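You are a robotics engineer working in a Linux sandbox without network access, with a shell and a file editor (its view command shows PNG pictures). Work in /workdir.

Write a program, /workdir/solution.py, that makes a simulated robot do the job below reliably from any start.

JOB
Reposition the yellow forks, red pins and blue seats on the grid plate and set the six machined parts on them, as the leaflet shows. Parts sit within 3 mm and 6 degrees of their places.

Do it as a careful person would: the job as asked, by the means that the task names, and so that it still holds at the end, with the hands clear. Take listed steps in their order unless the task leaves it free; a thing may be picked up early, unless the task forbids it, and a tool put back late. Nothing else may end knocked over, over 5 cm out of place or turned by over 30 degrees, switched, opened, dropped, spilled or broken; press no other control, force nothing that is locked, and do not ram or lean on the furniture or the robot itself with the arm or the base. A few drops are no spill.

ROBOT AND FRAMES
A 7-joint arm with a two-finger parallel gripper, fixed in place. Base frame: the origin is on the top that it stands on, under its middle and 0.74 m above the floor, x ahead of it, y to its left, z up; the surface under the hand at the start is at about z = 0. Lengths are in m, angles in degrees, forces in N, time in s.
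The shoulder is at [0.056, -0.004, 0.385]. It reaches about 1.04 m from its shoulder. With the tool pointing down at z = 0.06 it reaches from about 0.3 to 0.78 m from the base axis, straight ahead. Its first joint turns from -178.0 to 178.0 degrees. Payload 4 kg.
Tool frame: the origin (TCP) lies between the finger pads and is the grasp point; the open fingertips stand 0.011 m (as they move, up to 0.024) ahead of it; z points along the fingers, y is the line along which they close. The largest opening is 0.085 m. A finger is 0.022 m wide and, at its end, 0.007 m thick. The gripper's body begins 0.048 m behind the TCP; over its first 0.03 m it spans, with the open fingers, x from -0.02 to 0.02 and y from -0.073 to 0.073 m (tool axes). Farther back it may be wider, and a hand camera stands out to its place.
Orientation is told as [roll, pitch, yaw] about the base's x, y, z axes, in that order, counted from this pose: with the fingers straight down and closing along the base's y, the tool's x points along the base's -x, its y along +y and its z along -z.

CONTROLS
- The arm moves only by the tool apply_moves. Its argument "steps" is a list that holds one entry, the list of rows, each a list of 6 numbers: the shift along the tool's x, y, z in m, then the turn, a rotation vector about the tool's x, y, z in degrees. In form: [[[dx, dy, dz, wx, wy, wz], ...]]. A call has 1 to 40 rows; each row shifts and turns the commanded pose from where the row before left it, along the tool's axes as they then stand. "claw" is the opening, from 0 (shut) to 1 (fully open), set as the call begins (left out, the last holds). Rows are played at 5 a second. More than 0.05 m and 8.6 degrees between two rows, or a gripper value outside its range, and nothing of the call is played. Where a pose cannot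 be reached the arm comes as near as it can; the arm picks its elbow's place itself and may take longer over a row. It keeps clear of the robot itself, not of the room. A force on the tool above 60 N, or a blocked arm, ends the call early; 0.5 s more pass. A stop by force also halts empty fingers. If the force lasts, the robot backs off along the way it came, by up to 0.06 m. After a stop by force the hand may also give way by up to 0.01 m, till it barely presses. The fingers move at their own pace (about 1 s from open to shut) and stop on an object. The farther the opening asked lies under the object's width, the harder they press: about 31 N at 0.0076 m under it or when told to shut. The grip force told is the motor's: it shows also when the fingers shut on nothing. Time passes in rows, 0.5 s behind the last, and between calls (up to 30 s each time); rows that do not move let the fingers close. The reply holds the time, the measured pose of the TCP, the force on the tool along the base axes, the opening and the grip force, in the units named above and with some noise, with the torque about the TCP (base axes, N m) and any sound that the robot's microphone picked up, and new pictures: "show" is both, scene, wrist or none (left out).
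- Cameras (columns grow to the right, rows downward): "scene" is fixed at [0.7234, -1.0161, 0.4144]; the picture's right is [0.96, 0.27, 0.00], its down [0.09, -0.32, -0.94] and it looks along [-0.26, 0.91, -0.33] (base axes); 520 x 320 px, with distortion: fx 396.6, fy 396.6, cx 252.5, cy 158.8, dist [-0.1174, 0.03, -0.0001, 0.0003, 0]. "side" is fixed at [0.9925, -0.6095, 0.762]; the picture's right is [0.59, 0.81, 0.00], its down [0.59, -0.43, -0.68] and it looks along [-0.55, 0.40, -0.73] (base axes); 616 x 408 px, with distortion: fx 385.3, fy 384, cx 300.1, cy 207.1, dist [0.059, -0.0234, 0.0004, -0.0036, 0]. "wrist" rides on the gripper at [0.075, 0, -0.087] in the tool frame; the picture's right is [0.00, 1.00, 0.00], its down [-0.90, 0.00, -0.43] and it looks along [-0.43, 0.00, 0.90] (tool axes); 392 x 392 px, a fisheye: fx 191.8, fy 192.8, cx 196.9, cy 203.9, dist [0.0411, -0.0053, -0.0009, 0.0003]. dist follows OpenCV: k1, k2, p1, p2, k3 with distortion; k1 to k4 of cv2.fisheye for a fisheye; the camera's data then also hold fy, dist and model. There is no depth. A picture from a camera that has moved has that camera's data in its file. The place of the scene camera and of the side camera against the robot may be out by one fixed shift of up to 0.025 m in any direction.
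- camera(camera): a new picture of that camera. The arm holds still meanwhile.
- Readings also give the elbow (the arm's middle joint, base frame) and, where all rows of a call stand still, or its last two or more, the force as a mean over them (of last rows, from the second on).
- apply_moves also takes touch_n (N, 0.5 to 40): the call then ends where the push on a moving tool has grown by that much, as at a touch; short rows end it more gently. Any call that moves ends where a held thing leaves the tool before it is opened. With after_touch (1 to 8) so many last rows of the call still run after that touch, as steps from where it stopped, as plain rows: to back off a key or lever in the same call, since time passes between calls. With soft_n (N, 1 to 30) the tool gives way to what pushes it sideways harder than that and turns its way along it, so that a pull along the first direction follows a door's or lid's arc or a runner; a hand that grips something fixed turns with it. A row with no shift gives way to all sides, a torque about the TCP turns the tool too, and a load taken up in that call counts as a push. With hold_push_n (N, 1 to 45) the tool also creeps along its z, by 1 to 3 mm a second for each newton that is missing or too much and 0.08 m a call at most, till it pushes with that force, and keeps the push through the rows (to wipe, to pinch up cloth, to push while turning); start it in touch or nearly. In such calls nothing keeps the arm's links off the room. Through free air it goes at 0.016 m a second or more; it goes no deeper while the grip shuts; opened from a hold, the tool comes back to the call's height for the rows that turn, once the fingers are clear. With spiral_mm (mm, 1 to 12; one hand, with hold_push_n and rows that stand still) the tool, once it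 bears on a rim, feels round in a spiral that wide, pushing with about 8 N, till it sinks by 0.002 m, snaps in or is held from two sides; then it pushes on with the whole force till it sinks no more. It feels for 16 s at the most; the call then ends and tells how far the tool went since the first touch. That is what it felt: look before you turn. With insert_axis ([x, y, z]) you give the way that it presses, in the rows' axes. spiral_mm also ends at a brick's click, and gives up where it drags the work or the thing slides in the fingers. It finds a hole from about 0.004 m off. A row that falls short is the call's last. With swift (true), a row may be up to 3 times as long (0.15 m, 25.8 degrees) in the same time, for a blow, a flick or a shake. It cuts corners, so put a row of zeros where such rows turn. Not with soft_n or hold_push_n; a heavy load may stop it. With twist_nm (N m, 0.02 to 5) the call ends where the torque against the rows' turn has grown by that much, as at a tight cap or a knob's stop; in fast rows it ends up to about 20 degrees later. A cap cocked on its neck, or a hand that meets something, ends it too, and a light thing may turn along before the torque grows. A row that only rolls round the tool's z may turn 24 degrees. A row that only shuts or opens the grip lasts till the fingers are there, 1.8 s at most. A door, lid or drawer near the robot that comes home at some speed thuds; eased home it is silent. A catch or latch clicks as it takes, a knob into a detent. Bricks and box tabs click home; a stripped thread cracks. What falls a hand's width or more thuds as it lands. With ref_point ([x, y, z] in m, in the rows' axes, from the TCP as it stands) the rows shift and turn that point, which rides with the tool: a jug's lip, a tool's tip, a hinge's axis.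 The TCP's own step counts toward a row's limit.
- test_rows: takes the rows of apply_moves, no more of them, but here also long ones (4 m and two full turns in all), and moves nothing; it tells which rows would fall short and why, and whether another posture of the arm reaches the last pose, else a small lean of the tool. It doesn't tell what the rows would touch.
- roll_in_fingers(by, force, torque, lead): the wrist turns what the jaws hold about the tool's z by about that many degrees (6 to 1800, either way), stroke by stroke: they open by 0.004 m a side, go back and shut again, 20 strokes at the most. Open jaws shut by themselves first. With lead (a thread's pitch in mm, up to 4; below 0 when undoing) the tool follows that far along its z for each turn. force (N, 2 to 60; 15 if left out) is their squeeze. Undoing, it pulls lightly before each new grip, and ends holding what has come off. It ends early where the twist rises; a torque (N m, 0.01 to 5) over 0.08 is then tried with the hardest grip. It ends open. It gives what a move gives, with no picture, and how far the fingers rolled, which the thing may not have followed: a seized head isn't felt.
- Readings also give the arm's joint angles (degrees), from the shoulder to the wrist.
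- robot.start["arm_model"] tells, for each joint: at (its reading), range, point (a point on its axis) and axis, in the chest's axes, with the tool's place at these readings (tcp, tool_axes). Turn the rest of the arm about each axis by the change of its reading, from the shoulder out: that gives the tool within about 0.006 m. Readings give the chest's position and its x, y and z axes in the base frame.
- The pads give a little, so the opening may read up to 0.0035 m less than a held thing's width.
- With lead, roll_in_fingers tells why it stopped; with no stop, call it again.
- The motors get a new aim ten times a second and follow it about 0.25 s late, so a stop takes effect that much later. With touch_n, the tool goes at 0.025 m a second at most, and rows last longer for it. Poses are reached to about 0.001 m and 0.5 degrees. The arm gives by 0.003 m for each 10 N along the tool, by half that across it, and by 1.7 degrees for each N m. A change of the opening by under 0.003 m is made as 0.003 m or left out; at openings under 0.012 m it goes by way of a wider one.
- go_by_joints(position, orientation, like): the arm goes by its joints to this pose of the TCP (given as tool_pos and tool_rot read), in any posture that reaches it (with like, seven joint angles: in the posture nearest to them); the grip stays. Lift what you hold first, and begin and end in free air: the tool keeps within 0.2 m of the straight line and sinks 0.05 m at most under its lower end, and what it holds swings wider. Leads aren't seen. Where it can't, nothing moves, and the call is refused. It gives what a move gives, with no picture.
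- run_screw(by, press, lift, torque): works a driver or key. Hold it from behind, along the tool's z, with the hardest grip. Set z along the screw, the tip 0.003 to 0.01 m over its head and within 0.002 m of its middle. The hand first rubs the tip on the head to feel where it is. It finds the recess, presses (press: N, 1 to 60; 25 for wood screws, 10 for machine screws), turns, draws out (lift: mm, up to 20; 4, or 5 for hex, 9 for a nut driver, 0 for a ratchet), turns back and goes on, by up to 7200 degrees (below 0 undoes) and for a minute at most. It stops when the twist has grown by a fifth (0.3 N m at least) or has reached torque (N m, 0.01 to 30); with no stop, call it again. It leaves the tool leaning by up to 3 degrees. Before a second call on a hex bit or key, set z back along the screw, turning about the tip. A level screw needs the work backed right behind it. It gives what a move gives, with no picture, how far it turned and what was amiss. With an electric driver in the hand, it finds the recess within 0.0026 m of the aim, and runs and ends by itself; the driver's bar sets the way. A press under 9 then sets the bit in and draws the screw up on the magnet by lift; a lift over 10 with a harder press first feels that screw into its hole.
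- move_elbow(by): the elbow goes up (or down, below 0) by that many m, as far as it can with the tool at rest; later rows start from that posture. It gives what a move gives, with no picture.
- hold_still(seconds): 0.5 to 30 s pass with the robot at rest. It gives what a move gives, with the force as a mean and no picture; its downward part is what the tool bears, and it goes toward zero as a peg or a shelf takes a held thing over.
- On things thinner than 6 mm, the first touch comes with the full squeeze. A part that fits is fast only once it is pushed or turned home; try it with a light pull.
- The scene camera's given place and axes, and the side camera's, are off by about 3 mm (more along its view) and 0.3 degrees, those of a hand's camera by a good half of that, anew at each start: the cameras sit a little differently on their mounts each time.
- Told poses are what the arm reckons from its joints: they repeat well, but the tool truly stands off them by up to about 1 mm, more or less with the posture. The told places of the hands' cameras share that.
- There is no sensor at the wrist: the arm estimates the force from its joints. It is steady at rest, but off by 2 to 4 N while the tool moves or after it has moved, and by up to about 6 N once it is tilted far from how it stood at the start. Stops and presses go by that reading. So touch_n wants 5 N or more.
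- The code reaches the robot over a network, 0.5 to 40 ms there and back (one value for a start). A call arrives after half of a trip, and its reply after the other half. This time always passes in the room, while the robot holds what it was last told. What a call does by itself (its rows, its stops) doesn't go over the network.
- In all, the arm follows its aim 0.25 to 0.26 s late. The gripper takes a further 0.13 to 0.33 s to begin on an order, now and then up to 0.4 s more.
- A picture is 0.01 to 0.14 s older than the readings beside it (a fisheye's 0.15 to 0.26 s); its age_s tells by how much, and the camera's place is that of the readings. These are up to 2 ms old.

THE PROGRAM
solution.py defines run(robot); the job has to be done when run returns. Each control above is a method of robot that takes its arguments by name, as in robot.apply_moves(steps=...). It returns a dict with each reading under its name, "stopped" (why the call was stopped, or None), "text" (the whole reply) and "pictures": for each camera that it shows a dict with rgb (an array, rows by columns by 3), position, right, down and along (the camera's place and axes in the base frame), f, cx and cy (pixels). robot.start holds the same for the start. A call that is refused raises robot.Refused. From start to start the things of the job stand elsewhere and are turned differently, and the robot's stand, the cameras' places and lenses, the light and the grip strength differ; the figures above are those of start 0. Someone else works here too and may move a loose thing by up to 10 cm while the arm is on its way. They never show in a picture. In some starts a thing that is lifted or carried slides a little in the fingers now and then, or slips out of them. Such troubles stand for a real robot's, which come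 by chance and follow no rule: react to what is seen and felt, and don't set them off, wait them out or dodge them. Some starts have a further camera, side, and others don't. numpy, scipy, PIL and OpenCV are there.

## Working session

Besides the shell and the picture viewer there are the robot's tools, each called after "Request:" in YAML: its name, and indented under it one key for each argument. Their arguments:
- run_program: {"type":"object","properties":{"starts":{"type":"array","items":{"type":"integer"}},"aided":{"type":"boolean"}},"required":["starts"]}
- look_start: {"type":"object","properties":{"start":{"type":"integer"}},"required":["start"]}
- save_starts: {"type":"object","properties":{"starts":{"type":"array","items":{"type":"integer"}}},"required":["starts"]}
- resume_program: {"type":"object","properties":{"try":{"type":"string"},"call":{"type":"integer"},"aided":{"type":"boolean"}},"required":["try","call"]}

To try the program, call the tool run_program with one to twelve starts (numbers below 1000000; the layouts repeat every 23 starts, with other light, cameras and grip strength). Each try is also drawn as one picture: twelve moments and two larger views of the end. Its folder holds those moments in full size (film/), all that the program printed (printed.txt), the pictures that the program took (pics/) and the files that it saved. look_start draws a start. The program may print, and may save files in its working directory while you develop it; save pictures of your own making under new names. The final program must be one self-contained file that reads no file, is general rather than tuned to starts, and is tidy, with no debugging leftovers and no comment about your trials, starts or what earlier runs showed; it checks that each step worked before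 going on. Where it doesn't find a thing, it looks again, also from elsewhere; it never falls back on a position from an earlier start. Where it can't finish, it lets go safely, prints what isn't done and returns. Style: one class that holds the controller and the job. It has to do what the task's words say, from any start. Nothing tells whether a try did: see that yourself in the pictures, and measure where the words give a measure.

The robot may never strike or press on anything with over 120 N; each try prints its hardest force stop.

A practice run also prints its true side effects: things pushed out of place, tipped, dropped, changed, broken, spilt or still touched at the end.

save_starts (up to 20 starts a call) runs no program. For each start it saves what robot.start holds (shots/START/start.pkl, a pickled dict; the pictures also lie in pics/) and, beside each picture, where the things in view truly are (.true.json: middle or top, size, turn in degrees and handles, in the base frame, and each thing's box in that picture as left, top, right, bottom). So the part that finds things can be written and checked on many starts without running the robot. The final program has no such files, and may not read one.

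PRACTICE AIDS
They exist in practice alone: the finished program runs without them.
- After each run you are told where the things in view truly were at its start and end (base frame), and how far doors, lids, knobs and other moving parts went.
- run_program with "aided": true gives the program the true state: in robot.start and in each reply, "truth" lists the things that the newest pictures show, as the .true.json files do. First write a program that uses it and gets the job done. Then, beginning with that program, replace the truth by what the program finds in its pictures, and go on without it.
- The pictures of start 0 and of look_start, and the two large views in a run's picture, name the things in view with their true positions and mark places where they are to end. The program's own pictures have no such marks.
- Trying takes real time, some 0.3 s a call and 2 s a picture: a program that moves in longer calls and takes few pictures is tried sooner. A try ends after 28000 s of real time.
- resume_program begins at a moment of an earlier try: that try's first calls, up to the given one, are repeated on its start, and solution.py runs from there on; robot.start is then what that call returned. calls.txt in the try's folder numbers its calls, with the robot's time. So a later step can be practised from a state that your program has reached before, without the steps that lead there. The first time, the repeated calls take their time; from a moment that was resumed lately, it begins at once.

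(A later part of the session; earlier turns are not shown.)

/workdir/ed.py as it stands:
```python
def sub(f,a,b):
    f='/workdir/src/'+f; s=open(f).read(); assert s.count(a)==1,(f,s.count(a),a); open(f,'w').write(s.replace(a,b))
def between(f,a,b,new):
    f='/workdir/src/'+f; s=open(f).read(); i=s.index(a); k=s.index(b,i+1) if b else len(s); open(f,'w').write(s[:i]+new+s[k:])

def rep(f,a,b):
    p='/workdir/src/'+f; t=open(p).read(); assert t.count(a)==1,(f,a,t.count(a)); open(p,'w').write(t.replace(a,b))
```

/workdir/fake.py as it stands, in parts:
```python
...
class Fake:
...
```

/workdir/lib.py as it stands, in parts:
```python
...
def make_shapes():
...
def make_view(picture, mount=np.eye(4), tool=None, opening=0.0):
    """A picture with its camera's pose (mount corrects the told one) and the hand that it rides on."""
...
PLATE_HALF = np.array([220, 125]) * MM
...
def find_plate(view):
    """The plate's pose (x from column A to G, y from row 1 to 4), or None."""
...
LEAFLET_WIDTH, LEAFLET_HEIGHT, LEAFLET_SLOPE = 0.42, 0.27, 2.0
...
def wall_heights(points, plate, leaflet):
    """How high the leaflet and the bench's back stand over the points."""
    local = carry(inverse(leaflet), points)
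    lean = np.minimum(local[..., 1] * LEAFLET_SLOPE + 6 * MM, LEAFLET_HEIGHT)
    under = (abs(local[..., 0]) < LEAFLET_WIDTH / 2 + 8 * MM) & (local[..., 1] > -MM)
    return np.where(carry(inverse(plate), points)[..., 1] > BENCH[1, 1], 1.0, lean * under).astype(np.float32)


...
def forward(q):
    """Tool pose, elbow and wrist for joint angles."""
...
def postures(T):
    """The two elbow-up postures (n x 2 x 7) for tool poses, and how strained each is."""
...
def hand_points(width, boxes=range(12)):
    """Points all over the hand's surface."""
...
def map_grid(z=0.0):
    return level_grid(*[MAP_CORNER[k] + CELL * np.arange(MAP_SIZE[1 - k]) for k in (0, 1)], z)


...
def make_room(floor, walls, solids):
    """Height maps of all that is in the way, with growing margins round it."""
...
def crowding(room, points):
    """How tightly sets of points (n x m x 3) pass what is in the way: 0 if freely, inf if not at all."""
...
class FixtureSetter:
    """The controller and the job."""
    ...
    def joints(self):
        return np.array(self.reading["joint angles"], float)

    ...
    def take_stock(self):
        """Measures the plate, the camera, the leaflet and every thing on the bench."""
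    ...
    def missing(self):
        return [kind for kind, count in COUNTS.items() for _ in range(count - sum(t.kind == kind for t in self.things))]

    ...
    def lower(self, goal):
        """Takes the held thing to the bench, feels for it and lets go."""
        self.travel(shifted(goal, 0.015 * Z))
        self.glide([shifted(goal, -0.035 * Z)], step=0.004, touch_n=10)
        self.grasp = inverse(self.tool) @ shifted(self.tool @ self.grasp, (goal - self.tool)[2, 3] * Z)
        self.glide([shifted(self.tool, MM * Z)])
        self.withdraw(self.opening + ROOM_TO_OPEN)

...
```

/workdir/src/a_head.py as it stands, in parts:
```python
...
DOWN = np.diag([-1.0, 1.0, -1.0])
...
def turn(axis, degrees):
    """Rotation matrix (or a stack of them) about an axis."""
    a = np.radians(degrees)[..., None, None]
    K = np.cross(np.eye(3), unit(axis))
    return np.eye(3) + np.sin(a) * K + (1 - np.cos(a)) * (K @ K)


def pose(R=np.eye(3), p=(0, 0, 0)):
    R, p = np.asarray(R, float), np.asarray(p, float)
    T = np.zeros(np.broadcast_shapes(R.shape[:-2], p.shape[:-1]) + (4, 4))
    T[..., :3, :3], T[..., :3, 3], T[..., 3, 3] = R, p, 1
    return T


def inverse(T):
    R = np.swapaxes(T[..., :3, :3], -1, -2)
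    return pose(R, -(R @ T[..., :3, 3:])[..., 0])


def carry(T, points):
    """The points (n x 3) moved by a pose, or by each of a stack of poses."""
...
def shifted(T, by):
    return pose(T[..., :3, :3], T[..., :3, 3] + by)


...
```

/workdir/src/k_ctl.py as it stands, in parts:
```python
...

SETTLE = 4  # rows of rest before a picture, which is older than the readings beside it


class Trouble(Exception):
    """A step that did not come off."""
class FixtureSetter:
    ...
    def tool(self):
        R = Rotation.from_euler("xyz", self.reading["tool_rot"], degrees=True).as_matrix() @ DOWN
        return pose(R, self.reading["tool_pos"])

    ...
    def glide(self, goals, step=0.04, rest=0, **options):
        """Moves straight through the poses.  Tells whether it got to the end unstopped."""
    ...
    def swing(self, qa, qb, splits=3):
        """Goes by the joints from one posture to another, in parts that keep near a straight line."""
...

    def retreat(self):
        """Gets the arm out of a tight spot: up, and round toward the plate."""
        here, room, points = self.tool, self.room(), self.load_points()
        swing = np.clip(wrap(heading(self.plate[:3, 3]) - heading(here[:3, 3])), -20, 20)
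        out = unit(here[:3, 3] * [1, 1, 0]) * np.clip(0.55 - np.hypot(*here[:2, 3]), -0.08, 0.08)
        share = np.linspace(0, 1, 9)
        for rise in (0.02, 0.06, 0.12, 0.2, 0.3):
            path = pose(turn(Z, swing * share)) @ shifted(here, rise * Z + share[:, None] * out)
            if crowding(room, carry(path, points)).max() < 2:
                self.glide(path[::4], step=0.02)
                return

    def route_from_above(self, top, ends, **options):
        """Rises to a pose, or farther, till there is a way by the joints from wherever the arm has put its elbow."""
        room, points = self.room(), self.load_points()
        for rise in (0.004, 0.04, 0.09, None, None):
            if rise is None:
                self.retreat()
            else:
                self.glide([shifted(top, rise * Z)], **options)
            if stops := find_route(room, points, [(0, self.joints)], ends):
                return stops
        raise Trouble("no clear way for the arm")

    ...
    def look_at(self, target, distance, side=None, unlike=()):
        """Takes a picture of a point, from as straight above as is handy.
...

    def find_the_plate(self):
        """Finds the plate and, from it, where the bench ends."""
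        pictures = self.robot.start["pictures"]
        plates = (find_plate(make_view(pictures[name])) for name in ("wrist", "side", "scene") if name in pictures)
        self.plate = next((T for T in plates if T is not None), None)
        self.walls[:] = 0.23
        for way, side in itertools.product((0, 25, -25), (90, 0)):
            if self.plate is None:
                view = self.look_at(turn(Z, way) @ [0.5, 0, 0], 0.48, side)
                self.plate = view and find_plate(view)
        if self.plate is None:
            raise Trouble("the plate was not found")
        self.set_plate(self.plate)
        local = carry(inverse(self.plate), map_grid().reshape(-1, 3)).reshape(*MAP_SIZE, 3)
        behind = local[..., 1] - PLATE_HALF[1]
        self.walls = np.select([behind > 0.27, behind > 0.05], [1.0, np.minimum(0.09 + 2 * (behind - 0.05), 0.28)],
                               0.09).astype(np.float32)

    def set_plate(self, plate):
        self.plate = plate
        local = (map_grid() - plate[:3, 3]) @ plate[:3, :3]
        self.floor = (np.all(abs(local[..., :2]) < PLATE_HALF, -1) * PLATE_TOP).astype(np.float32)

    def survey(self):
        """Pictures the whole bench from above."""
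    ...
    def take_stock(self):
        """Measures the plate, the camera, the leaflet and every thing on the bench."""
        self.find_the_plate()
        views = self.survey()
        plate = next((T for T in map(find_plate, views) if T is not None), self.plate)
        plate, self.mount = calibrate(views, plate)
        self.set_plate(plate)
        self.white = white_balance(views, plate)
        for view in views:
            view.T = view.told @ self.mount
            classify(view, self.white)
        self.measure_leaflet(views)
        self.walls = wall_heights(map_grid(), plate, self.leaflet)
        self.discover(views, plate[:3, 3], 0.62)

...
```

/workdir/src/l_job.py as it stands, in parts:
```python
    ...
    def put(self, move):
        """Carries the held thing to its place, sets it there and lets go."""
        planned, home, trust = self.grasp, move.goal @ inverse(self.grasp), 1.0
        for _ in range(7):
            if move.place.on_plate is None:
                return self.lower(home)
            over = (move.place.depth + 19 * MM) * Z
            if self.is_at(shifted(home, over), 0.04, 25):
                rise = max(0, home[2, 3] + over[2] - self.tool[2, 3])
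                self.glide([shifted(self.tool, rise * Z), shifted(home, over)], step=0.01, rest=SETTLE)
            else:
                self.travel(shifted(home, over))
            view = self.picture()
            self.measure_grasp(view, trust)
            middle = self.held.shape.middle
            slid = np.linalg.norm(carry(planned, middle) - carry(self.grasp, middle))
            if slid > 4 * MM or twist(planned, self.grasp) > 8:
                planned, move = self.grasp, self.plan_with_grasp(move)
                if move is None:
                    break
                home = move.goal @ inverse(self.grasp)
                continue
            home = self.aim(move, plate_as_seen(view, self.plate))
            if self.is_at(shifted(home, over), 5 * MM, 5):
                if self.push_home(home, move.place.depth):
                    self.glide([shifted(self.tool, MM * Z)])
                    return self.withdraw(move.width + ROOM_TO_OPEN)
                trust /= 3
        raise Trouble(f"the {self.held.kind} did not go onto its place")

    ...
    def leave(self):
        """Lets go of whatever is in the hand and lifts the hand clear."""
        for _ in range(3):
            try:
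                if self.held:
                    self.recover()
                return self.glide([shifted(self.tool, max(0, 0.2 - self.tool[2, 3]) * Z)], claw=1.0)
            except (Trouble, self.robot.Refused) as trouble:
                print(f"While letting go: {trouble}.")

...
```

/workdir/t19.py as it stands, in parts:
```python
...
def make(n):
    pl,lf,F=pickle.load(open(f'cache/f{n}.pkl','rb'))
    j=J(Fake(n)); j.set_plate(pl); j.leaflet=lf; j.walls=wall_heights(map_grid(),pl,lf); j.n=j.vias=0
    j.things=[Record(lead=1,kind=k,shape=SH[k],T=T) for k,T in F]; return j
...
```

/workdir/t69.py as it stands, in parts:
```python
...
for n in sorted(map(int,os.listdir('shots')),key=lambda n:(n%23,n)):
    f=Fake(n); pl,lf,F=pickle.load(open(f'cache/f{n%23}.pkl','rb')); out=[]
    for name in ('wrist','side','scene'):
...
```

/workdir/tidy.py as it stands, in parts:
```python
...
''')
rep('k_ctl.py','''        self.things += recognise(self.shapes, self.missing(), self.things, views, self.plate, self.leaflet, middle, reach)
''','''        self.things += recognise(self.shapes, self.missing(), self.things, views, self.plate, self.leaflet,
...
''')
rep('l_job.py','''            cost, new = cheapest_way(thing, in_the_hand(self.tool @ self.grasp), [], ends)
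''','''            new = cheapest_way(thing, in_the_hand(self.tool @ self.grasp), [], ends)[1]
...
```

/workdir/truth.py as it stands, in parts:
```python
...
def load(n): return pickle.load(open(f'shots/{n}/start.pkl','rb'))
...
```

```bash
cd /workdir && export OMP_NUM_THREADS=1 OPENBLAS_NUM_THREADS=1 && python3 - <<'E'
from ed import rep, between
rep('k_ctl.py','''    def retreat(self):
''','''    def come_forward(self):
        """If the hand is behind the plate, brings it up over the leaflet and away from the bench's back."""
        behind = carry(inverse(self.plate), self.tool[:3, 3])[1] - PLATE_HALF[1]
        if behind > 0.05:
            top = raised(self.tool, OVER_LEAFLET)
            self.glide([top, shifted(top, -behind * self.plate[:3, 1])], step=0.03)

    def retreat(self):
''')
rep('k_ctl.py','''                self.glide(path[::4], step=0.02)
                return

''','''                self.glide(path[::4], step=0.02)
                return
        self.come_forward()

''')
rep('k_ctl.py','''            else:
                self.glide([shifted(top, rise * Z)], **options)
''','''            elif rise < 0.01 or top[2, 3] < 0.5:
                self.glide([shifted(top, rise * Z)], **options)
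''')
between('k_ctl.py','    def find_the_plate(self):','    def set_plate(self, plate):','''    def look_for_plate(self):
        """Looks for the plate from high up and straight ahead, where the hand is clear of all that isn't known yet."""
        self.walls[:] = LEAFLET_HEIGHT
        top = raised(self.tool, OVER_LEAFLET)
        self.glide([top, pose(top[:3, :3], [0.5, 0, top[2, 3]])], step=0.03)
        for ahead, side in itertools.product((0.5, 0.4, 0.6), (180, 90, -90)):
            view = self.look_at(ahead * X, 0.48, side)
            if view is not None and (plate := find_plate(view)) is not None:
                return plate
        raise Trouble("the plate was not found")

    def find_the_plate(self):
        """Finds the plate and, from it, where the bench ends."""
        pictures = self.robot.start["pictures"]
        plates = (find_plate(make_view(pictures[name])) for name in ("wrist", "side", "scene") if name in pictures)
        plate = next((T for T in plates if T is not None), None)
        self.set_plate(self.look_for_plate() if plate is None else plate)
        behind = carry(inverse(self.plate), map_grid())[..., 1] - PLATE_HALF[1]
        self.walls = np.select([behind > 0.27, behind > 0.05], [1.0, np.minimum(0.09 + 2 * (behind - 0.05), 0.28)],
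                               0.09).astype(np.float32)
        self.come_forward()

''')
rep('k_ctl.py','''        views = self.survey()
        plate = next(''','''        views = self.survey()
        if len(views) < 3:
            raise Trouble("the bench could not be pictured")
        plate = next(''')
rep('k_ctl.py','''SETTLE = 4  # rows of rest before a picture, which is older than the readings beside it
''','''SETTLE = 4  # rows of rest before a picture, which is older than the readings beside it
OVER_LEAFLET = LEAFLET_HEIGHT + 0.07
''')
rep('l_job.py','''self.glide([shifted(self.tool, max(0, 0.2 - self.tool[2, 3]) * Z)], claw=1.0)''','''self.glide([raised(self.tool, 0.2)], claw=1.0)''')
rep('l_job.py','''                rise = max(0, home[2, 3] + over[2] - self.tool[2, 3])
                self.glide([shifted(self.tool, rise * Z), shifted(home, over)], step=0.01, rest=SETTLE)''','''                self.glide([raised(self.tool, home[2, 3] + over[2]), shifted(home, over)], step=0.01, rest=SETTLE)''')
E
cat src/a_head.py
```

```text
"""Sets up the fixture plate as its leaflet shows.

Every thing is found by fitting its shape to the hand camera's pictures.  A
grip is chosen that suits both where the thing lies and where it belongs; if
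there is none, the thing is first set down somewhere handier.  The thing in the
hand and the plate's holes are measured in one picture just before it goes in,
and every step is checked by eye before the next.  Poses are 4 x 4 matrices in
the base frame, lengths are in metres.
"""
import collections
import functools
import itertools
from types import SimpleNamespace as Record

import cv2
import numpy as np
from scipy.optimize import least_squares
from scipy.spatial.transform import Rotation

MM = 0.001
X, Y, Z = np.eye(3)
DOWN = np.diag([-1.0, 1.0, -1.0])


# ---------------------------------------------------------------- geometry

def unit(v):
    v = np.asarray(v, float)
    return v / (np.linalg.norm(v, axis=-1, keepdims=True) + 1e-12)


def turn(axis, degrees):
    """Rotation matrix (or a stack of them) about an axis."""
    a = np.radians(degrees)[..., None, None]
    K = np.cross(np.eye(3), unit(axis))
    return np.eye(3) + np.sin(a) * K + (1 - np.cos(a)) * (K @ K)


def pose(R=np.eye(3), p=(0, 0, 0)):
    R, p = np.asarray(R, float), np.asarray(p, float)
    T = np.zeros(np.broadcast_shapes(R.shape[:-2], p.shape[:-1]) + (4, 4))
    T[..., :3, :3], T[..., :3, 3], T[..., 3, 3] = R, p, 1
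    return T


def inverse(T):
    R = np.swapaxes(T[..., :3, :3], -1, -2)
    return pose(R, -(R @ T[..., :3, 3:])[..., 0])


def carry(T, points):
    """The points (n x 3) moved by a pose, or by each of a stack of poses."""
    points = np.asarray(points, float)
    if T.ndim == 2:
        return points @ T[:3, :3].T + T[:3, 3]
    if points.ndim == 1:
        return T[..., :3, :3] @ points + T[..., :3, 3]
    return points @ np.swapaxes(T[..., :3, :3], -1, -2) + T[..., None, :3, 3]


def shifted(T, by):
    return pose(T[..., :3, :3], T[..., :3, 3] + by)


def small_pose(x):
    """The pose given by a shift and a rotation vector."""
    return pose(Rotation.from_rotvec(x[3:6]).as_matrix(), x[:3])


def rotation_vector(R):
    return Rotation.from_matrix(R).as_rotvec()


def angle_between(a, b):
    return np.degrees(np.arccos(np.clip(np.sum(unit(a) * unit(b), -1), -1, 1)))


def twist(A, B):
    """The angle by which two poses differ."""
    return np.degrees(np.arccos(np.clip((np.sum(A[..., :3, :3] * B[..., :3, :3], (-1, -2)) - 1) / 2, -1, 1)))


def heading(v):
    return np.degrees(np.arctan2(v[..., 1], v[..., 0]))


def wrap(degrees):
    return (degrees + 180) % 360 - 180
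```

```bash
cd /workdir && export OMP_NUM_THREADS=1 OPENBLAS_NUM_THREADS=1 && python3 - <<'E'
from ed import rep
rep('a_head.py','''def small_pose(x):''','''def raised(T, height):
    """The pose, lifted to the height if it is lower."""
    return shifted(T, max(0, height - T[2, 3]) * Z)


def small_pose(x):''')
E
python3 build.py final && cat > t70.py <<'E'
# opening moves on the stand-in from many start poses: survey views got, least clearance to the true leaflet / panel
from fake import *
import os,pickle,lib,sys,time
from ov import *
SH=make_shapes(); lib.make_shapes=lambda:SH
class F2(Fake):
    def apply_moves(s,steps,**k):
        for r in steps[0]:
            out=Fake.apply_moves(s,[[r]],**k); s.path.append(s.T)
        return out
    def go_by_joints(s,position,orientation,like):
        s.path+=list(forward(np.linspace(s.q,like,20))[0]); return Fake.go_by_joints(s,position,orientation,like)
class J(FixtureSetter):
    def picture(s): return 1
H=hand_points(0.085)
def one(n,p=None,err=None,blind=False):
    f=F2(n); f.path=[]; pl,lf,F=pickle.load(open(f'cache/f{n%23}.pkl','rb'))
    j=J(f)
    if p is not None:
        f.T=pose(DOWN,p); f.q=postures(f.T)[0][0][0]; j.reading=f.rep()
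        if crowding(make_room(j.floor,wall_heights(map_grid(),pl,lf),[]),carry(f.T,H)[None])[0]>10: return None
    y=carry(inverse(pl),f.T[:3,3])[1]; calls=[0]
    def fp(v):
        if v==1 or not blind: calls[0]+=1; return shifted(pl,err if err is not None else 0*Z) if not blind or calls[0]>blind else None
    lib.find_plate=fp
    try: j.find_the_plate(); k=len(j.survey())
    except Trouble as e: k=str(e)
    at=carry(np.array(f.path),H); w=wall_heights(at,pl,lf); over=np.where((w>0)&(w<1),at[...,2]-w,1).min(1)
    panel=0.43-carry(inverse(pl),at.reshape(-1,3))[:,1].max()
    return k,round(y,3),round(float(over[2:].min()),3),round(panel,3),round(float(at[...,2].max()),2),round(f.t)
if sys.argv[1]=='saved':
    for n in sorted(map(int,os.listdir('shots'))):
        r=one(n)
        if r[0]!=7 or r[2]<0.02 or r[3]<0.03 or r[1]>0.17: print(n,r,flush=True)
else:
    rng=np.random.default_rng(int(sys.argv[1])); done=0
    while done<int(sys.argv[2]):
        n=int(rng.integers(23)); a=rng.uniform(-45,78); r=rng.uniform(0.36,0.6); p=np.r_[turn(Z,a)[:2,0]*r,rng.uniform(0.24,0.35)]
        pl=pickle.load(open(f'cache/f{n}.pkl','rb'))[0]
        if carry(inverse(pl),p)[1]<0.1 and rng.random()<0.9: continue
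        blind=int(rng.random()<0.3)*int(rng.integers(1,5)); err=np.r_[rng.normal(0,0.02,2),0]*(not blind)
        res=one(n,p,err,blind)
        if res is None: continue
        done+=1
        if res[0]!=7 or res[2]<0.02 or res[3]<0.03: print(n,p.round(3),err.round(3),blind,res,flush=True)
    print('done')
E
(timeout 550 python3 t70.py saved > v/o1.txt 2>&1 &) ; timeout 550 python3 t70.py 1 120; cat v/o1.txt
```

```text
16 [ 0.468 -0.001  0.28 ] [-0.  0.  0.] 3 (7, np.float64(0.116), 0.081, np.float64(-0.123), 0.7, 120)
22 [0.41  0.142 0.284] [ 0. -0.  0.] 1 (7, np.float64(0.072), 0.058, np.float64(-0.223), 0.68, 93)
2 [ 0.54  -0.092  0.268] [ 0. -0.  0.] 3 (7, np.float64(0.256), 0.079, np.float64(-0.173), 0.69, 121)
11 [ 0.385 -0.075  0.245] [ 0. -0.  0.] 3 (7, np.float64(0.24), 0.079, np.float64(-0.173), 0.69, 118)
21 [ 0.541 -0.019  0.247] [ 0. -0.  0.] 4 (7, np.float64(0.183), 0.078, np.float64(-0.19), 0.69, 128)
4 [ 0.549 -0.099  0.322] [ 0. -0.  0.] 2 (7, np.float64(0.313), 0.058, np.float64(-0.223), 0.7, 99)
20 [0.563 0.111 0.286] [ 0. -0.  0.] 2 (7, np.float64(0.105), 0.06, np.float64(-0.223), 0.69, 100)
2 [0.538 0.077 0.266] [-0. -0.  0.] 4 (7, np.float64(0.088), 0.079, np.float64(-0.191), 0.69, 123)
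3 [0.366 0.014 0.255] [-0.  0.  0.] 2 (7, np.float64(0.201), 0.058, np.float64(-0.222), 0.69, 98)
3 [0.113 0.422 0.253] [ 0. -0.  0.] 2 (7, np.float64(-0.207), 0.058, np.float64(-0.222), 0.69, 109)
12 [0.54  0.023 0.261] [-0. -0.  0.] 3 (7, np.float64(0.191), 0.058, np.float64(-0.222), 0.7, 110)
20 [ 0.404 -0.025  0.306] [-0.  0.  0.] 1 (7, np.float64(0.24), 0.06, np.float64(-0.223), 0.68, 90)
11 [ 0.429 -0.004  0.333] [-0. -0.  0.] 2 (7, np.float64(0.17), 0.079, np.float64(-0.173), 0.69, 102)
done
1 (7, np.float64(0.192), 0.284, np.float64(0.163), 0.52, 80)
2 (7, np.float64(0.2), 0.202, np.float64(0.155), 0.52, 64)
22 (7, np.float64(0.207), 0.181, np.float64(0.149), 0.51, 63)
1039 (7, np.float64(0.345), 0.069, np.float64(0.011), 0.53, 66)
2028 (7, np.float64(0.346), 0.059, np.float64(0.01), 0.51, 69)
2050 (7, np.float64(0.247), 0.23, np.float64(0.109), 0.51, 61)
2119 (7, np.float64(0.231), 0.219, np.float64(0.125), 0.51, 62)
2308 (7, np.float64(0.197), 0.305, np.float64(0.158), 0.52, 71)
2320 (7, np.float64(0.299), 0.144, np.float64(0.057), 0.53, 64)
2336 (7, np.float64(0.317), 0.131, np.float64(0.039), 0.52, 65)
2341 (7, np.float64(0.175), 0.175, np.float64(0.174), 0.46, 69)
2344 (7, np.float64(0.323), 0.072, np.float64(0.033), 0.52, 70)
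```

```bash
cd /workdir && export OMP_NUM_THREADS=1 OPENBLAS_NUM_THREADS=1 && cat > t71.py <<'E'
import sys; sys.argv=['','1','0']
exec(open('t70.py').read())
np.set_printoptions(precision=2,suppress=True)
def picture(s): print('pic',s.tool[:3,3],s.tool[:3,2],s.joints.round(),s.robot.calls[-3:]); return 1
J.picture=picture
print(one(22,np.array([0.41,0.142,0.284]),0*Z,4))
E
python3 t71.py
```

```text
done
pic [ 0.5  -0.1   0.37] [ 0.02  0.27 -0.96] [ -23.   25.    0.   83.  -15.   78. -152.] ['r1', 'r1', 'r1']
pic [ 0.4  -0.12  0.36] [ 0.26  0.29 -0.92] [-39.   9.   0. 112. 153. -61. -36.] ['r1', 'r1', 'r1']
pic [0.5  0.06 0.38] [-0.   -0.14 -0.99] [  13.   21.    0.   85.    8.   76. -106.] ['r1', 'r1', 'r1']
pic [ 0.4  -0.1   0.37] [ 0.02  0.27 -0.96] [ -29.   13.    0.  100.  -15.   75. -145.] ['r1', 'r1', 'r1']
pic [ 0.3  -0.12  0.36] [ 0.26  0.29 -0.92] [-53.  -1.   0. 122. 155. -65. -24.] ['r1', 'r1', 'r1']
pic [0.43 0.12 0.23] [ 0.02  0.27 -0.96] [  6.  23.   0. 118. 155. -39.  14.] ['r1', 'r1', 'r1']
pic [0.26 0.2  0.21] [-0.33  0.27 -0.9 ] [ 21.  25.   0. 128. 148. -44. -55.] ['r1', 'r1', 'r1']
pic [0.17 0.36 0.21] [-0.37  0.12 -0.92] [ 55.  30.   0. 114. 150. -48. -93.] ['r1', 'r1', 'r1']
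pic [0.4 0.3 0.2] [-0.    0.44 -0.9 ] [ 26.  30.   0. 118. 128. -30. -71.] ['r1', 'r1', 'r1']
pic [0.67 0.44 0.23] [ 0.27  0.02 -0.96] [  40.   62.    0.   38.   10.   68. -134.] ['r1', 'r1', 'r1']
pic [0.7  0.26 0.21] [ 0.15 -0.4  -0.9 ] [  33.   68.    0.   31.   25.   86. -127.] ['r1', 'r1', 'r1']
pic [0.34 0.16 0.23] [ 0.14 -0.   -0.99] [ 35.  14.   0. 130.   9.  30. -43.] ['r1', 'r1', 'r1']
(7, np.float64(0.073), 0.058, np.float64(-0.241), 0.7, 127)
```

```bash
cd /workdir && export OMP_NUM_THREADS=1 OPENBLAS_NUM_THREADS=1 && python3 - <<'E'
from ed import rep, between
between('k_ctl.py','    def look_for_plate(self):','    def find_the_plate(self):','''    def look_for_plate(self):
        """Looks for the plate from high up and straight ahead, where the hand is clear of all that isn't known yet."""
        top = raised(self.tool, OVER_LEAFLET)
        self.glide([top, pose(top[:3, :3], [0.5, 0, top[2, 3]])], step=0.03)
        for x, (y, yaw) in itertools.product((0.5, 0.4, 0.58), ((0.1, 90), (0, 180), (-0.1, -90))):
            goal = pose(turn(Z, yaw) @ DOWN, [x, y, OVER_LEAFLET + 0.05])
            self.swing(self.joints, postures(goal)[0][0, 0])
            self.glide([goal], rest=SETTLE)
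            if (plate := find_plate(self.picture())) is not None:
                return plate
        raise Trouble("the plate was not found")

''')
E
python3 build.py final && (timeout 550 python3 t70.py 2 80 > v/o1.txt 2>&1 &) ; timeout 550 python3 t70.py 1 80; cat v/o1.txt; cat x_part.py | head -20; cat build.py
```

```text
done
def run(robot):
    import pickle,time,traceback,sys
    np.set_printoptions(precision=1,suppress=True,linewidth=200)
    LOG=[]; JL=[]; out=open('dbg.txt','w'); ST={}; DROP=0; SIDE=0; RNG=np.random.default_rng(int(abs(robot.start['tool_pos'][0])*1e4)+1)
    class Proxy:
        Refused=robot.Refused; start=robot.start; n=0
        def __getattr__(s,k):
            def f(**a):
                Proxy.n+=1
                if DROP and k=='apply_moves' and j.held is not None and ST.get('drop') is not None:
                    rows=a['steps'][0]; ST['drop']-=len(rows)
                    if ST['drop']<=0:
                        cut=len(rows)+ST['drop']; ST['drop']=None
                        if cut>0: Proxy.n+=1; robot.apply_moves(**dict(a,steps=[rows[:cut]]))
                        r=robot.apply_moves(steps=[[[0.0]*6]],claw=min(1,j.opening/0.085+0.12)); r=robot.apply_moves(steps=[[[0.0]*6]],claw=0.0); Proxy.n+=1
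                        say('DROPPED',j.held.kind,np.array(r['tool_pos'])*1e3); return dict(r,stopped='the held thing left the tool')
                try: r=getattr(robot,k)(**a)
                except robot.Refused as e: say('REFUSED',k,str(e)[:30],j.joints,np.array(a.get('like',0))); raise
                if r.get('stopped') and 'as was asked' not in str(r['stopped']): say('STOP',k,str(r['stopped'])[:90])
                if 'short' in r.get('text',''): say('SHORT',r['text'][:200].replace('\n',' '))
import glob,sys
src=''.join(open(f).read() for f in sorted(glob.glob('/workdir/src/*.py')))
open('/workdir/lib.py','w').write(src)
if len(sys.argv)>1:
    extra=open(sys.argv[1]).read() if sys.argv[1]!='final' else ''
    open('/workdir/solution.py','w').write(src.rstrip('\n')+'\n'+('\n\n'+extra if extra else ''))
```

```bash
cd /workdir && export OMP_NUM_THREADS=1 OPENBLAS_NUM_THREADS=1 && cat v/o1.txt; cat > x_blind.py <<'E'
def run(robot):
    real=find_plate; res=[]
    def fp(view):
        if len(res)>=6: return real(view)
        res.append(None if len(res)<3 else real(view))
        if len(res)==6:
            print('blind views:',[T is not None for T in res[3:]], 'spread', [np.round(T[:2,3],3).tolist() for T in res if T is not None])
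            return next((T for T in res if T is not None),None)
    globals()['find_plate']=fp
    j=FixtureSetter(robot); j.take_stock(); print('missing',j.missing(),j.plate[:3,3].round(3))
E
python3 build.py x_blind.py
```

```text
done
```

Request:
run_program:
  starts: [2301,1039,2052,9,2300,2307,2311,2320]
  aided: true

```text
start 2301: the program ran to its end; ended at 88 s after 34 calls; force stops 0; side effects: none; picture: runs/039_start2301/film.png
truly, at the start (base frame, m): yellow fork middle [0.3, -0.049, 0.045], turned -180.0 degrees; yellow fork middle [0.3, -0.109, 0.045], turned -180.0 degrees; red locating pin middle [0.706, -0.17, 0.024], turned 17.0 degrees; red locating pin middle [0.477, 0.065, 0.024], turned 94.0 degrees; red locating pin middle [0.384, 0.031, 0.024], turned 28.0 degrees; red locating pin middle [0.644, -0.323, 0.012], turned 0.0 degrees; blue seat middle [0.876, -0.087, 0.018], turned -148.0 degrees; blue seat middle [0.77, 0.085, 0.018], turned 151.0 degrees; blue seat middle [0.332, 0.154, 0.018], turned 172.0 degrees; brass shaft middle [0.769, -0.189, 0.012], turned -94.0 degrees; pillow block middle [0.882, -0.211, 0.022], turned 157.0 degrees; black tie bar middle [0.713, -0.077, 0.008], turned 94.0 degrees; brass bush middle [0.396, 0.105, 0.02], turned 91.0 degrees; steel bush middle [0.189, 0.115, 0.02], turned 44.0 degrees; nylon bush middle [0.21, -0.239, 0.02], turned 143.0 degrees
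truly, at the end (base frame, m): yellow fork middle [0.3, -0.049, 0.045], turned -180.0 degrees; yellow fork middle [0.3, -0.109, 0.045], turned -180.0 degrees; red locating pin middle [0.706, -0.17, 0.024], turned 17.0 degrees; red locating pin middle [0.477, 0.065, 0.024], turned 94.0 degrees; red locating pin middle [0.384, 0.031, 0.024], turned 28.0 degrees; red locating pin middle [0.644, -0.323, 0.012], turned 0.0 degrees; blue seat middle [0.876, -0.087, 0.018], turned -148.0 degrees; blue seat middle [0.77, 0.085, 0.018], turned 151.0 degrees; blue seat middle [0.332, 0.154, 0.018], turned 172.0 degrees; brass shaft middle [0.769, -0.189, 0.012], turned -94.0 degrees; pillow block middle [0.882, -0.211, 0.022], turned 157.0 degrees; black tie bar middle [0.713, -0.077, 0.008], turned 94.0 degrees; brass bush middle [0.396, 0.105, 0.02], turned 91.0 degrees; steel bush middle [0.189, 0.115, 0.02], turned 44.0 degrees; nylon bush middle [0.21, -0.239, 0.02], turned 143.0 degrees; leaflet middle [0.471, -0.452, 0.133], turned -177.0 degrees
blind views: [True, True, True] spread [[0.452, -0.134], [0.447, -0.131], [0.447, -0.134]]
missing [] [ 0.45  -0.135  0.02 ]

start 1039: the program ran to its end; ended at 82 s after 35 calls; force stops 0; side effects: none; picture: runs/039_start1039/film.png
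truly, at the start (base frame, m): yellow fork middle [0.3, 0.301, 0.045], turned -180.0 degrees; yellow fork middle [0.419, 0.052, 0.011], turned 0.0 degrees; red locating pin middle [0.217, 0.257, 0.024], turned 144.0 degrees; red locating pin middle [0.175, 0.166, 0.012], turned -93.0 degrees; red locating pin middle [0.58, 0.438, 0.024], turned 48.0 degrees; red locating pin middle [0.395, 0.357, 0.024], turned 5.0 degrees; blue seat middle [0.653, 0.051, 0.019], turned -1.0 degrees; blue seat middle [0.79, 0.275, 0.018], turned -6.0 degrees; blue seat middle [0.512, 0.412, 0.018], turned 19.0 degrees; brass shaft middle [0.873, 0.171, 0.012], turned 132.0 degrees; pillow block middle [0.783, -0.024, 0.022], turned -154.0 degrees; black tie bar middle [0.813, 0.338, 0.008], turned 178.0 degrees; brass bush middle [0.09, 0.27, 0.02], turned -145.0 degrees; steel bush middle [0.401, 0.433, 0.02], turned 16.0 degrees; nylon bush middle [0.34, 0.392, 0.02], turned -167.0 degrees; leaflet middle [0.431, -0.087, 0.133], turned 177.0 degrees
truly, at the end (base frame, m): yellow fork middle [0.3, 0.301, 0.045], turned -180.0 degrees; yellow fork middle [0.419, 0.052, 0.011], turned 0.0 degrees; red locating pin middle [0.217, 0.257, 0.024], turned 144.0 degrees; red locating pin middle [0.175, 0.166, 0.012], turned -93.0 degrees; red locating pin middle [0.58, 0.438, 0.024], turned 48.0 degrees; red locating pin middle [0.395, 0.357, 0.024], turned 5.0 degrees; blue seat middle [0.653, 0.051, 0.019], turned -1.0 degrees; blue seat middle [0.79, 0.275, 0.018], turned -6.0 degrees; blue seat middle [0.512, 0.412, 0.018], turned 19.0 degrees; brass shaft middle [0.873, 0.171, 0.012], turned 132.0 degrees; pillow block middle [0.783, -0.024, 0.022], turned -154.0 degrees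; black tie bar middle [0.813, 0.338, 0.008], turned 178.0 degrees; brass bush middle [0.09, 0.27, 0.02], turned -145.0 degrees; steel bush middle [0.401, 0.433, 0.02], turned 16.0 degrees; nylon bush middle [0.34, 0.392, 0.02], turned -167.0 degrees; leaflet middle [0.431, -0.087, 0.133], turned 177.0 degrees
blind views: [True, True, False] spread [[0.452, 0.214], [0.45, 0.216]]
missing [] [0.45  0.215 0.02 ]

start 2052: the program ran to its end; ended at 86 s after 35 calls; force stops 0; side effects: none; picture: runs/039_start2052/film.png
truly, at the start (base frame, m): yellow fork middle [0.823, 0.212, 0.018], turned -77.0 degrees; yellow fork middle [0.714, 0.136, 0.028], turned 19.0 degrees; red locating pin middle [0.263, 0.513, 0.024], turned -46.0 degrees; red locating pin middle [0.225, 0.171, 0.012], turned -90.0 degrees; red locating pin middle [0.378, 0.104, 0.012], turned 0.0 degrees; red locating pin middle [0.264, 0.225, 0.024], turned 42.0 degrees; blue seat middle [0.606, 0.432, 0.018], turned 33.0 degrees; blue seat middle [0.366, 0.051, 0.018], turned 54.0 degrees; blue seat middle [0.462, 0.449, 0.019], turned -2.0 degrees; brass shaft middle [0.075, 0.261, 0.012], turned 1.0 degrees; pillow block middle [0.187, 0.533, 0.022], turned -71.0 degrees; black tie bar middle [0.262, 0.003, 0.008], turned 143.0 degrees; brass bush middle [0.515, 0.146, 0.02], turned -161.0 degrees; steel bush middle [0.826, 0.33, 0.02], turned 16.0 degrees; nylon bush middle [0.855, 0.128, 0.02], turned 168.0 degrees
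truly, at the end (base frame, m): yellow fork middle [0.823, 0.212, 0.018], turned -77.0 degrees; yellow fork middle [0.714, 0.136, 0.028], turned 19.0 degrees; red locating pin middle [0.263, 0.513, 0.024], turned -46.0 degrees; red locating pin middle [0.225, 0.171, 0.012], turned -90.0 degrees; red locating pin middle [0.378, 0.104, 0.012], turned 0.0 degrees; red locating pin middle [0.264, 0.225, 0.024], turned 42.0 degrees; blue seat middle [0.606, 0.432, 0.018], turned 33.0 degrees; blue seat middle [0.366, 0.051, 0.018], turned 54.0 degrees; blue seat middle [0.462, 0.449, 0.019], turned -2.0 degrees; brass shaft middle [0.075, 0.261, 0.012], turned 1.0 degrees; pillow block middle [0.187, 0.533, 0.022], turned -71.0 degrees; black tie bar middle [0.262, 0.003, 0.008], turned 143.0 degrees; brass bush middle [0.515, 0.146, 0.02], turned -161.0 degrees; steel bush middle [0.826, 0.33, 0.02], turned 16.0 degrees; nylon bush middle [0.855, 0.128, 0.02], turned 168.0 degrees; leaflet middle [0.519, 0.6, 0.133], turned -4.0 degrees
blind views: [True, True, False] spread [[0.5, 0.282], [0.502, 0.285]]
missing [] [0.499 0.286 0.02 ]

start 9: the program ran to its end; ended at 82 s after 36 calls; force stops 0; side effects: none; picture: runs/039_start9/film.png
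truly, at the start (base frame, m): yellow fork middle [0.75, 0.199, 0.045], turned 0.0 degrees; yellow fork middle [0.98, 0.1, 0.018], turned -56.0 degrees; red locating pin middle [0.311, 0.239, 0.024], turned -14.0 degrees; red locating pin middle [0.316, 0.158, 0.024], turned 7.0 degrees; red locating pin middle [0.532, 0.114, 0.012], turned 175.0 degrees; red locating pin middle [0.643, 0.124, 0.024], turned 92.0 degrees; blue seat middle [0.578, 0.429, 0.018], turned 40.0 degrees; blue seat middle [0.196, 0.391, 0.018], turned -12.0 degrees; blue seat middle [0.738, 0.446, 0.019], turned 6.0 degrees; brass shaft middle [0.218, 0.256, 0.012], turned -168.0 degrees; pillow block middle [0.299, 0.384, 0.022], turned -145.0 degrees; black tie bar middle [0.577, 0.049, 0.008], turned -61.0 degrees; brass bush middle [0.785, 0.046, 0.02], turned 150.0 degrees; steel bush middle [0.671, 0.075, 0.02], turned 81.0 degrees; nylon bush middle [0.855, 0.204, 0.02], turned 170.0 degrees
truly, at the end (base frame, m): yellow fork middle [0.75, 0.199, 0.045], turned 0.0 degrees; yellow fork middle [0.98, 0.1, 0.018], turned -56.0 degrees; red locating pin middle [0.311, 0.239, 0.024], turned -14.0 degrees; red locating pin middle [0.316, 0.158, 0.024], turned 7.0 degrees; red locating pin middle [0.532, 0.114, 0.012], turned 175.0 degrees; red locating pin middle [0.643, 0.124, 0.024], turned 92.0 degrees; blue seat middle [0.578, 0.429, 0.018], turned 40.0 degrees; blue seat middle [0.196, 0.391, 0.018], turned -12.0 degrees; blue seat middle [0.738, 0.446, 0.019], turned 6.0 degrees; brass shaft middle [0.218, 0.256, 0.012], turned -168.0 degrees; pillow block middle [0.299, 0.384, 0.022], turned -145.0 degrees; black tie bar middle [0.577, 0.049, 0.008], turned -61.0 degrees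; brass bush middle [0.785, 0.046, 0.02], turned 150.0 degrees; steel bush middle [0.671, 0.075, 0.02], turned 81.0 degrees; nylon bush middle [0.855, 0.204, 0.02], turned 170.0 degrees; leaflet middle [0.726, 0.591, 0.133], turned -2.0 degrees
blind views: [True, True, False] spread [[0.601, 0.28], [0.603, 0.285]]
missing [] [0.6   0.285 0.02 ]

start 2300: the program ran to its end; ended at 89 s after 36 calls; force stops 0; side effects: none; picture: runs/039_start2300/film.png
truly, at the start (base frame, m): yellow fork middle [0.406, -0.347, 0.018], turned 158.0 degrees; yellow fork middle [0.494, -0.363, 0.018], turned 58.0 degrees; red locating pin middle [0.661, -0.216, 0.031], turned -60.0 degrees; red locating pin middle [0.381, 0.068, 0.012], turned 53.0 degrees; red locating pin middle [0.424, -0.255, 0.024], turned 0.0 degrees; red locating pin middle [0.815, -0.209, 0.024], turned 173.0 degrees; blue seat middle [0.386, 0.125, 0.018], turned 133.0 degrees; blue seat middle [0.687, -0.073, 0.018], turned 69.0 degrees; blue seat middle [0.373, -0.198, 0.019], turned 137.0 degrees; brass shaft middle [0.292, 0.181, 0.012], turned -55.0 degrees; pillow block middle [0.324, 0.038, 0.022], turned 30.0 degrees; black tie bar middle [0.173, -0.025, 0.008], turned -50.0 degrees; brass bush middle [0.755, -0.405, 0.02], turned -8.0 degrees; steel bush middle [0.701, -0.358, 0.02], turned 176.0 degrees; nylon bush middle [0.861, -0.316, 0.02], turned -75.0 degrees; leaflet middle [0.785, 0.049, 0.133], turned -49.0 degrees
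truly, at the end (base frame, m): yellow fork middle [0.406, -0.347, 0.018], turned 158.0 degrees; yellow fork middle [0.494, -0.363, 0.018], turned 58.0 degrees; red locating pin middle [0.661, -0.216, 0.031], turned -60.0 degrees; red locating pin middle [0.381, 0.068, 0.012], turned 53.0 degrees; red locating pin middle [0.424, -0.255, 0.024], turned 0.0 degrees; red locating pin middle [0.815, -0.209, 0.024], turned 173.0 degrees; blue seat middle [0.386, 0.125, 0.018], turned 133.0 degrees; blue seat middle [0.687, -0.073, 0.018], turned 69.0 degrees; blue seat middle [0.373, -0.198, 0.019], turned 137.0 degrees; brass shaft middle [0.292, 0.181, 0.012], turned -55.0 degrees; pillow block middle [0.324, 0.038, 0.022], turned 30.0 degrees; black tie bar middle [0.173, -0.025, 0.008], turned -50.0 degrees; brass bush middle [0.755, -0.405, 0.02], turned -8.0 degrees; steel bush middle [0.701, -0.358, 0.02], turned 176.0 degrees; nylon bush middle [0.861, -0.316, 0.02], turned -75.0 degrees; leaflet middle [0.785, 0.049, 0.133], turned -49.0 degrees
blind views: [True, True, True] spread [[0.555, -0.153], [0.557, -0.15], [0.553, -0.149]]
missing [] [ 0.555 -0.152  0.02 ]

start 2307: the program ran to its end; ended at 87 s after 35 calls; force stops 0; side effects: none; picture: runs/039_start2307/film.png
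truly, at the start (base frame, m): yellow fork middle [0.364, 0.214, 0.018], turned 176.0 degrees; yellow fork middle [0.431, 0.064, 0.045], turned -135.0 degrees; red locating pin middle [0.662, 0.053, 0.024], turned -62.0 degrees; red locating pin middle [0.628, 0.451, 0.024], turned 179.0 degrees; red locating pin middle [0.475, 0.275, 0.024], turned 11.0 degrees; red locating pin middle [0.349, 0.145, 0.012], turned -33.0 degrees; blue seat middle [0.825, 0.19, 0.019], turned 47.0 degrees; blue seat middle [0.561, 0.373, 0.018], turned 67.0 degrees; blue seat middle [0.258, 0.163, 0.018], turned -52.0 degrees; brass shaft middle [0.826, 0.402, 0.012], turned 151.0 degrees; pillow block middle [0.457, 0.378, 0.022], turned -54.0 degrees; black tie bar middle [0.548, 0.49, 0.008], turned 174.0 degrees; brass bush middle [0.325, -0.054, 0.02], turned -131.0 degrees; steel bush middle [0.317, 0.038, 0.02], turned -129.0 degrees; nylon bush middle [0.226, -0.02, 0.02], turned -108.0 degrees; leaflet middle [0.734, -0.076, 0.133], turned -136.0 degrees
truly, at the end (base frame, m): yellow fork middle [0.364, 0.214, 0.018], turned 176.0 degrees; yellow fork middle [0.431, 0.064, 0.045], turned -135.0 degrees; red locating pin middle [0.662, 0.053, 0.024], turned -62.0 degrees; red locating pin middle [0.628, 0.451, 0.024], turned 179.0 degrees; red locating pin middle [0.475, 0.275, 0.024], turned 11.0 degrees; red locating pin middle [0.349, 0.145, 0.012], turned -33.0 degrees; blue seat middle [0.825, 0.19, 0.019], turned 47.0 degrees; blue seat middle [0.561, 0.373, 0.018], turned 67.0 degrees; blue seat middle [0.258, 0.163, 0.018], turned -52.0 degrees; brass shaft middle [0.826, 0.402, 0.012], turned 151.0 degrees; pillow block middle [0.457, 0.378, 0.022], turned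 -54.0 degrees; black tie bar middle [0.548, 0.49, 0.008], turned 174.0 degrees; brass bush middle [0.325, -0.054, 0.02], turned -131.0 degrees; steel bush middle [0.317, 0.038, 0.02], turned -129.0 degrees; nylon bush middle [0.226, -0.02, 0.02], turned -108.0 degrees; leaflet middle [0.734, -0.076, 0.133], turned -136.0 degrees
blind views: [True, True, False] spread [[0.554, 0.151], [0.554, 0.152]]
missing [] [0.554 0.152 0.02 ]

start 2311: the program ran to its end; ended at 91 s after 35 calls; force stops 0; side effects: none; picture: runs/039_start2311/film.png
truly, at the start (base frame, m): yellow fork middle [0.35, 0.251, 0.045], turned 180.0 degrees; yellow fork middle [0.35, 0.191, 0.045], turned 180.0 degrees; red locating pin middle [0.506, -0.001, 0.012], turned 178.0 degrees; red locating pin middle [0.543, 0.373, 0.024], turned -163.0 degrees; red locating pin middle [0.637, -0.007, 0.012], turned -180.0 degrees; red locating pin middle [0.269, 0.022, 0.024], turned 16.0 degrees; blue seat middle [0.453, -0.004, 0.019], turned 3.0 degrees; blue seat middle [0.735, -0.012, 0.018], turned -41.0 degrees; blue seat middle [0.301, 0.315, 0.018], turned -145.0 degrees; brass shaft middle [0.721, 0.317, 0.012], turned -175.0 degrees; pillow block middle [0.86, 0.103, 0.022], turned -15.0 degrees; black tie bar middle [0.772, 0.412, 0.008], turned -10.0 degrees; brass bush middle [0.382, 0.365, 0.02], turned 53.0 degrees; steel bush middle [0.253, 0.12, 0.02], turned 161.0 degrees; nylon bush middle [0.221, 0.329, 0.02], turned 145.0 degrees
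truly, at the end (base frame, m): yellow fork middle [0.35, 0.251, 0.045], turned 180.0 degrees; yellow fork middle [0.35, 0.191, 0.045], turned 180.0 degrees; red locating pin middle [0.506, -0.001, 0.012], turned 178.0 degrees; red locating pin middle [0.543, 0.373, 0.024], turned -163.0 degrees; red locating pin middle [0.637, -0.007, 0.012], turned -180.0 degrees; red locating pin middle [0.269, 0.022, 0.024], turned 16.0 degrees; blue seat middle [0.453, -0.004, 0.019], turned 3.0 degrees; blue seat middle [0.735, -0.012, 0.018], turned -41.0 degrees; blue seat middle [0.301, 0.315, 0.018], turned -145.0 degrees; brass shaft middle [0.721, 0.317, 0.012], turned -175.0 degrees; pillow block middle [0.86, 0.103, 0.022], turned -15.0 degrees; black tie bar middle [0.772, 0.412, 0.008], turned -10.0 degrees; brass bush middle [0.382, 0.365, 0.02], turned 53.0 degrees; steel bush middle [0.253, 0.12, 0.02], turned 161.0 degrees; nylon bush middle [0.221, 0.329, 0.02], turned 145.0 degrees; leaflet middle [0.432, -0.123, 0.133], turned 178.0 degrees
blind views: [False, False, True] spread [[0.497, 0.166]]
missing [] [0.5   0.165 0.02 ]

start 2320: the program ran to its end; ended at 80 s after 35 calls; force stops 0; side effects: none; picture: runs/039_start2320/film.png
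truly, at the start (base frame, m): yellow fork middle [0.448, 0.479, 0.018], turned -37.0 degrees; yellow fork middle [0.074, 0.362, 0.018], turned 13.0 degrees; red locating pin middle [0.602, 0.057, 0.024], turned -172.0 degrees; red locating pin middle [0.604, 0.414, 0.024], turned -174.0 degrees; red locating pin middle [0.528, 0.04, 0.012], turned -4.0 degrees; red locating pin middle [0.224, 0.365, 0.024], turned -99.0 degrees; blue seat middle [0.745, 0.259, 0.018], turned 74.0 degrees; blue seat middle [0.282, 0.363, 0.018], turned -176.0 degrees; blue seat middle [0.602, 0.386, 0.019], turned -177.0 degrees; brass shaft middle [0.698, 0.117, 0.012], turned -118.0 degrees; pillow block middle [0.853, 0.173, 0.022], turned -17.0 degrees; black tie bar middle [0.779, 0.339, 0.008], turned 12.0 degrees; brass bush middle [0.507, 0.391, 0.02], turned -5.0 degrees; steel bush middle [0.164, 0.088, 0.02], turned 144.0 degrees; nylon bush middle [0.304, 0.046, 0.02], turned 148.0 degrees; leaflet middle [0.58, -0.087, 0.133], turned 177.0 degrees
truly, at the end (base frame, m): yellow fork middle [0.448, 0.479, 0.018], turned -37.0 degrees; yellow fork middle [0.074, 0.362, 0.018], turned 13.0 degrees; red locating pin middle [0.602, 0.057, 0.024], turned -172.0 degrees; red locating pin middle [0.604, 0.414, 0.024], turned -174.0 degrees; red locating pin middle [0.528, 0.04, 0.012], turned -4.0 degrees; red locating pin middle [0.224, 0.365, 0.024], turned -99.0 degrees; blue seat middle [0.745, 0.259, 0.018], turned 74.0 degrees; blue seat middle [0.282, 0.363, 0.018], turned -176.0 degrees; blue seat middle [0.602, 0.386, 0.019], turned -177.0 degrees; brass shaft middle [0.698, 0.117, 0.012], turned -118.0 degrees; pillow block middle [0.853, 0.173, 0.022], turned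 -17.0 degrees; black tie bar middle [0.779, 0.339, 0.008], turned 12.0 degrees; brass bush middle [0.507, 0.391, 0.02], turned -5.0 degrees; steel bush middle [0.164, 0.088, 0.02], turned 144.0 degrees; nylon bush middle [0.304, 0.046, 0.02], turned 148.0 degrees; leaflet middle [0.58, -0.087, 0.133], turned 177.0 degrees
blind views: [True, True, False] spread [[0.452, 0.212], [0.453, 0.216]]
missing [] [0.45  0.215 0.02 ]
```

```bash
cd /workdir && export OMP_NUM_THREADS=1 OPENBLAS_NUM_THREADS=1 && python3 build.py final && python3 -m py_compile solution.py && awk 'length>120' solution.py | wc -l && cp solution.py cache/solution_040.py
```

```text
0
```

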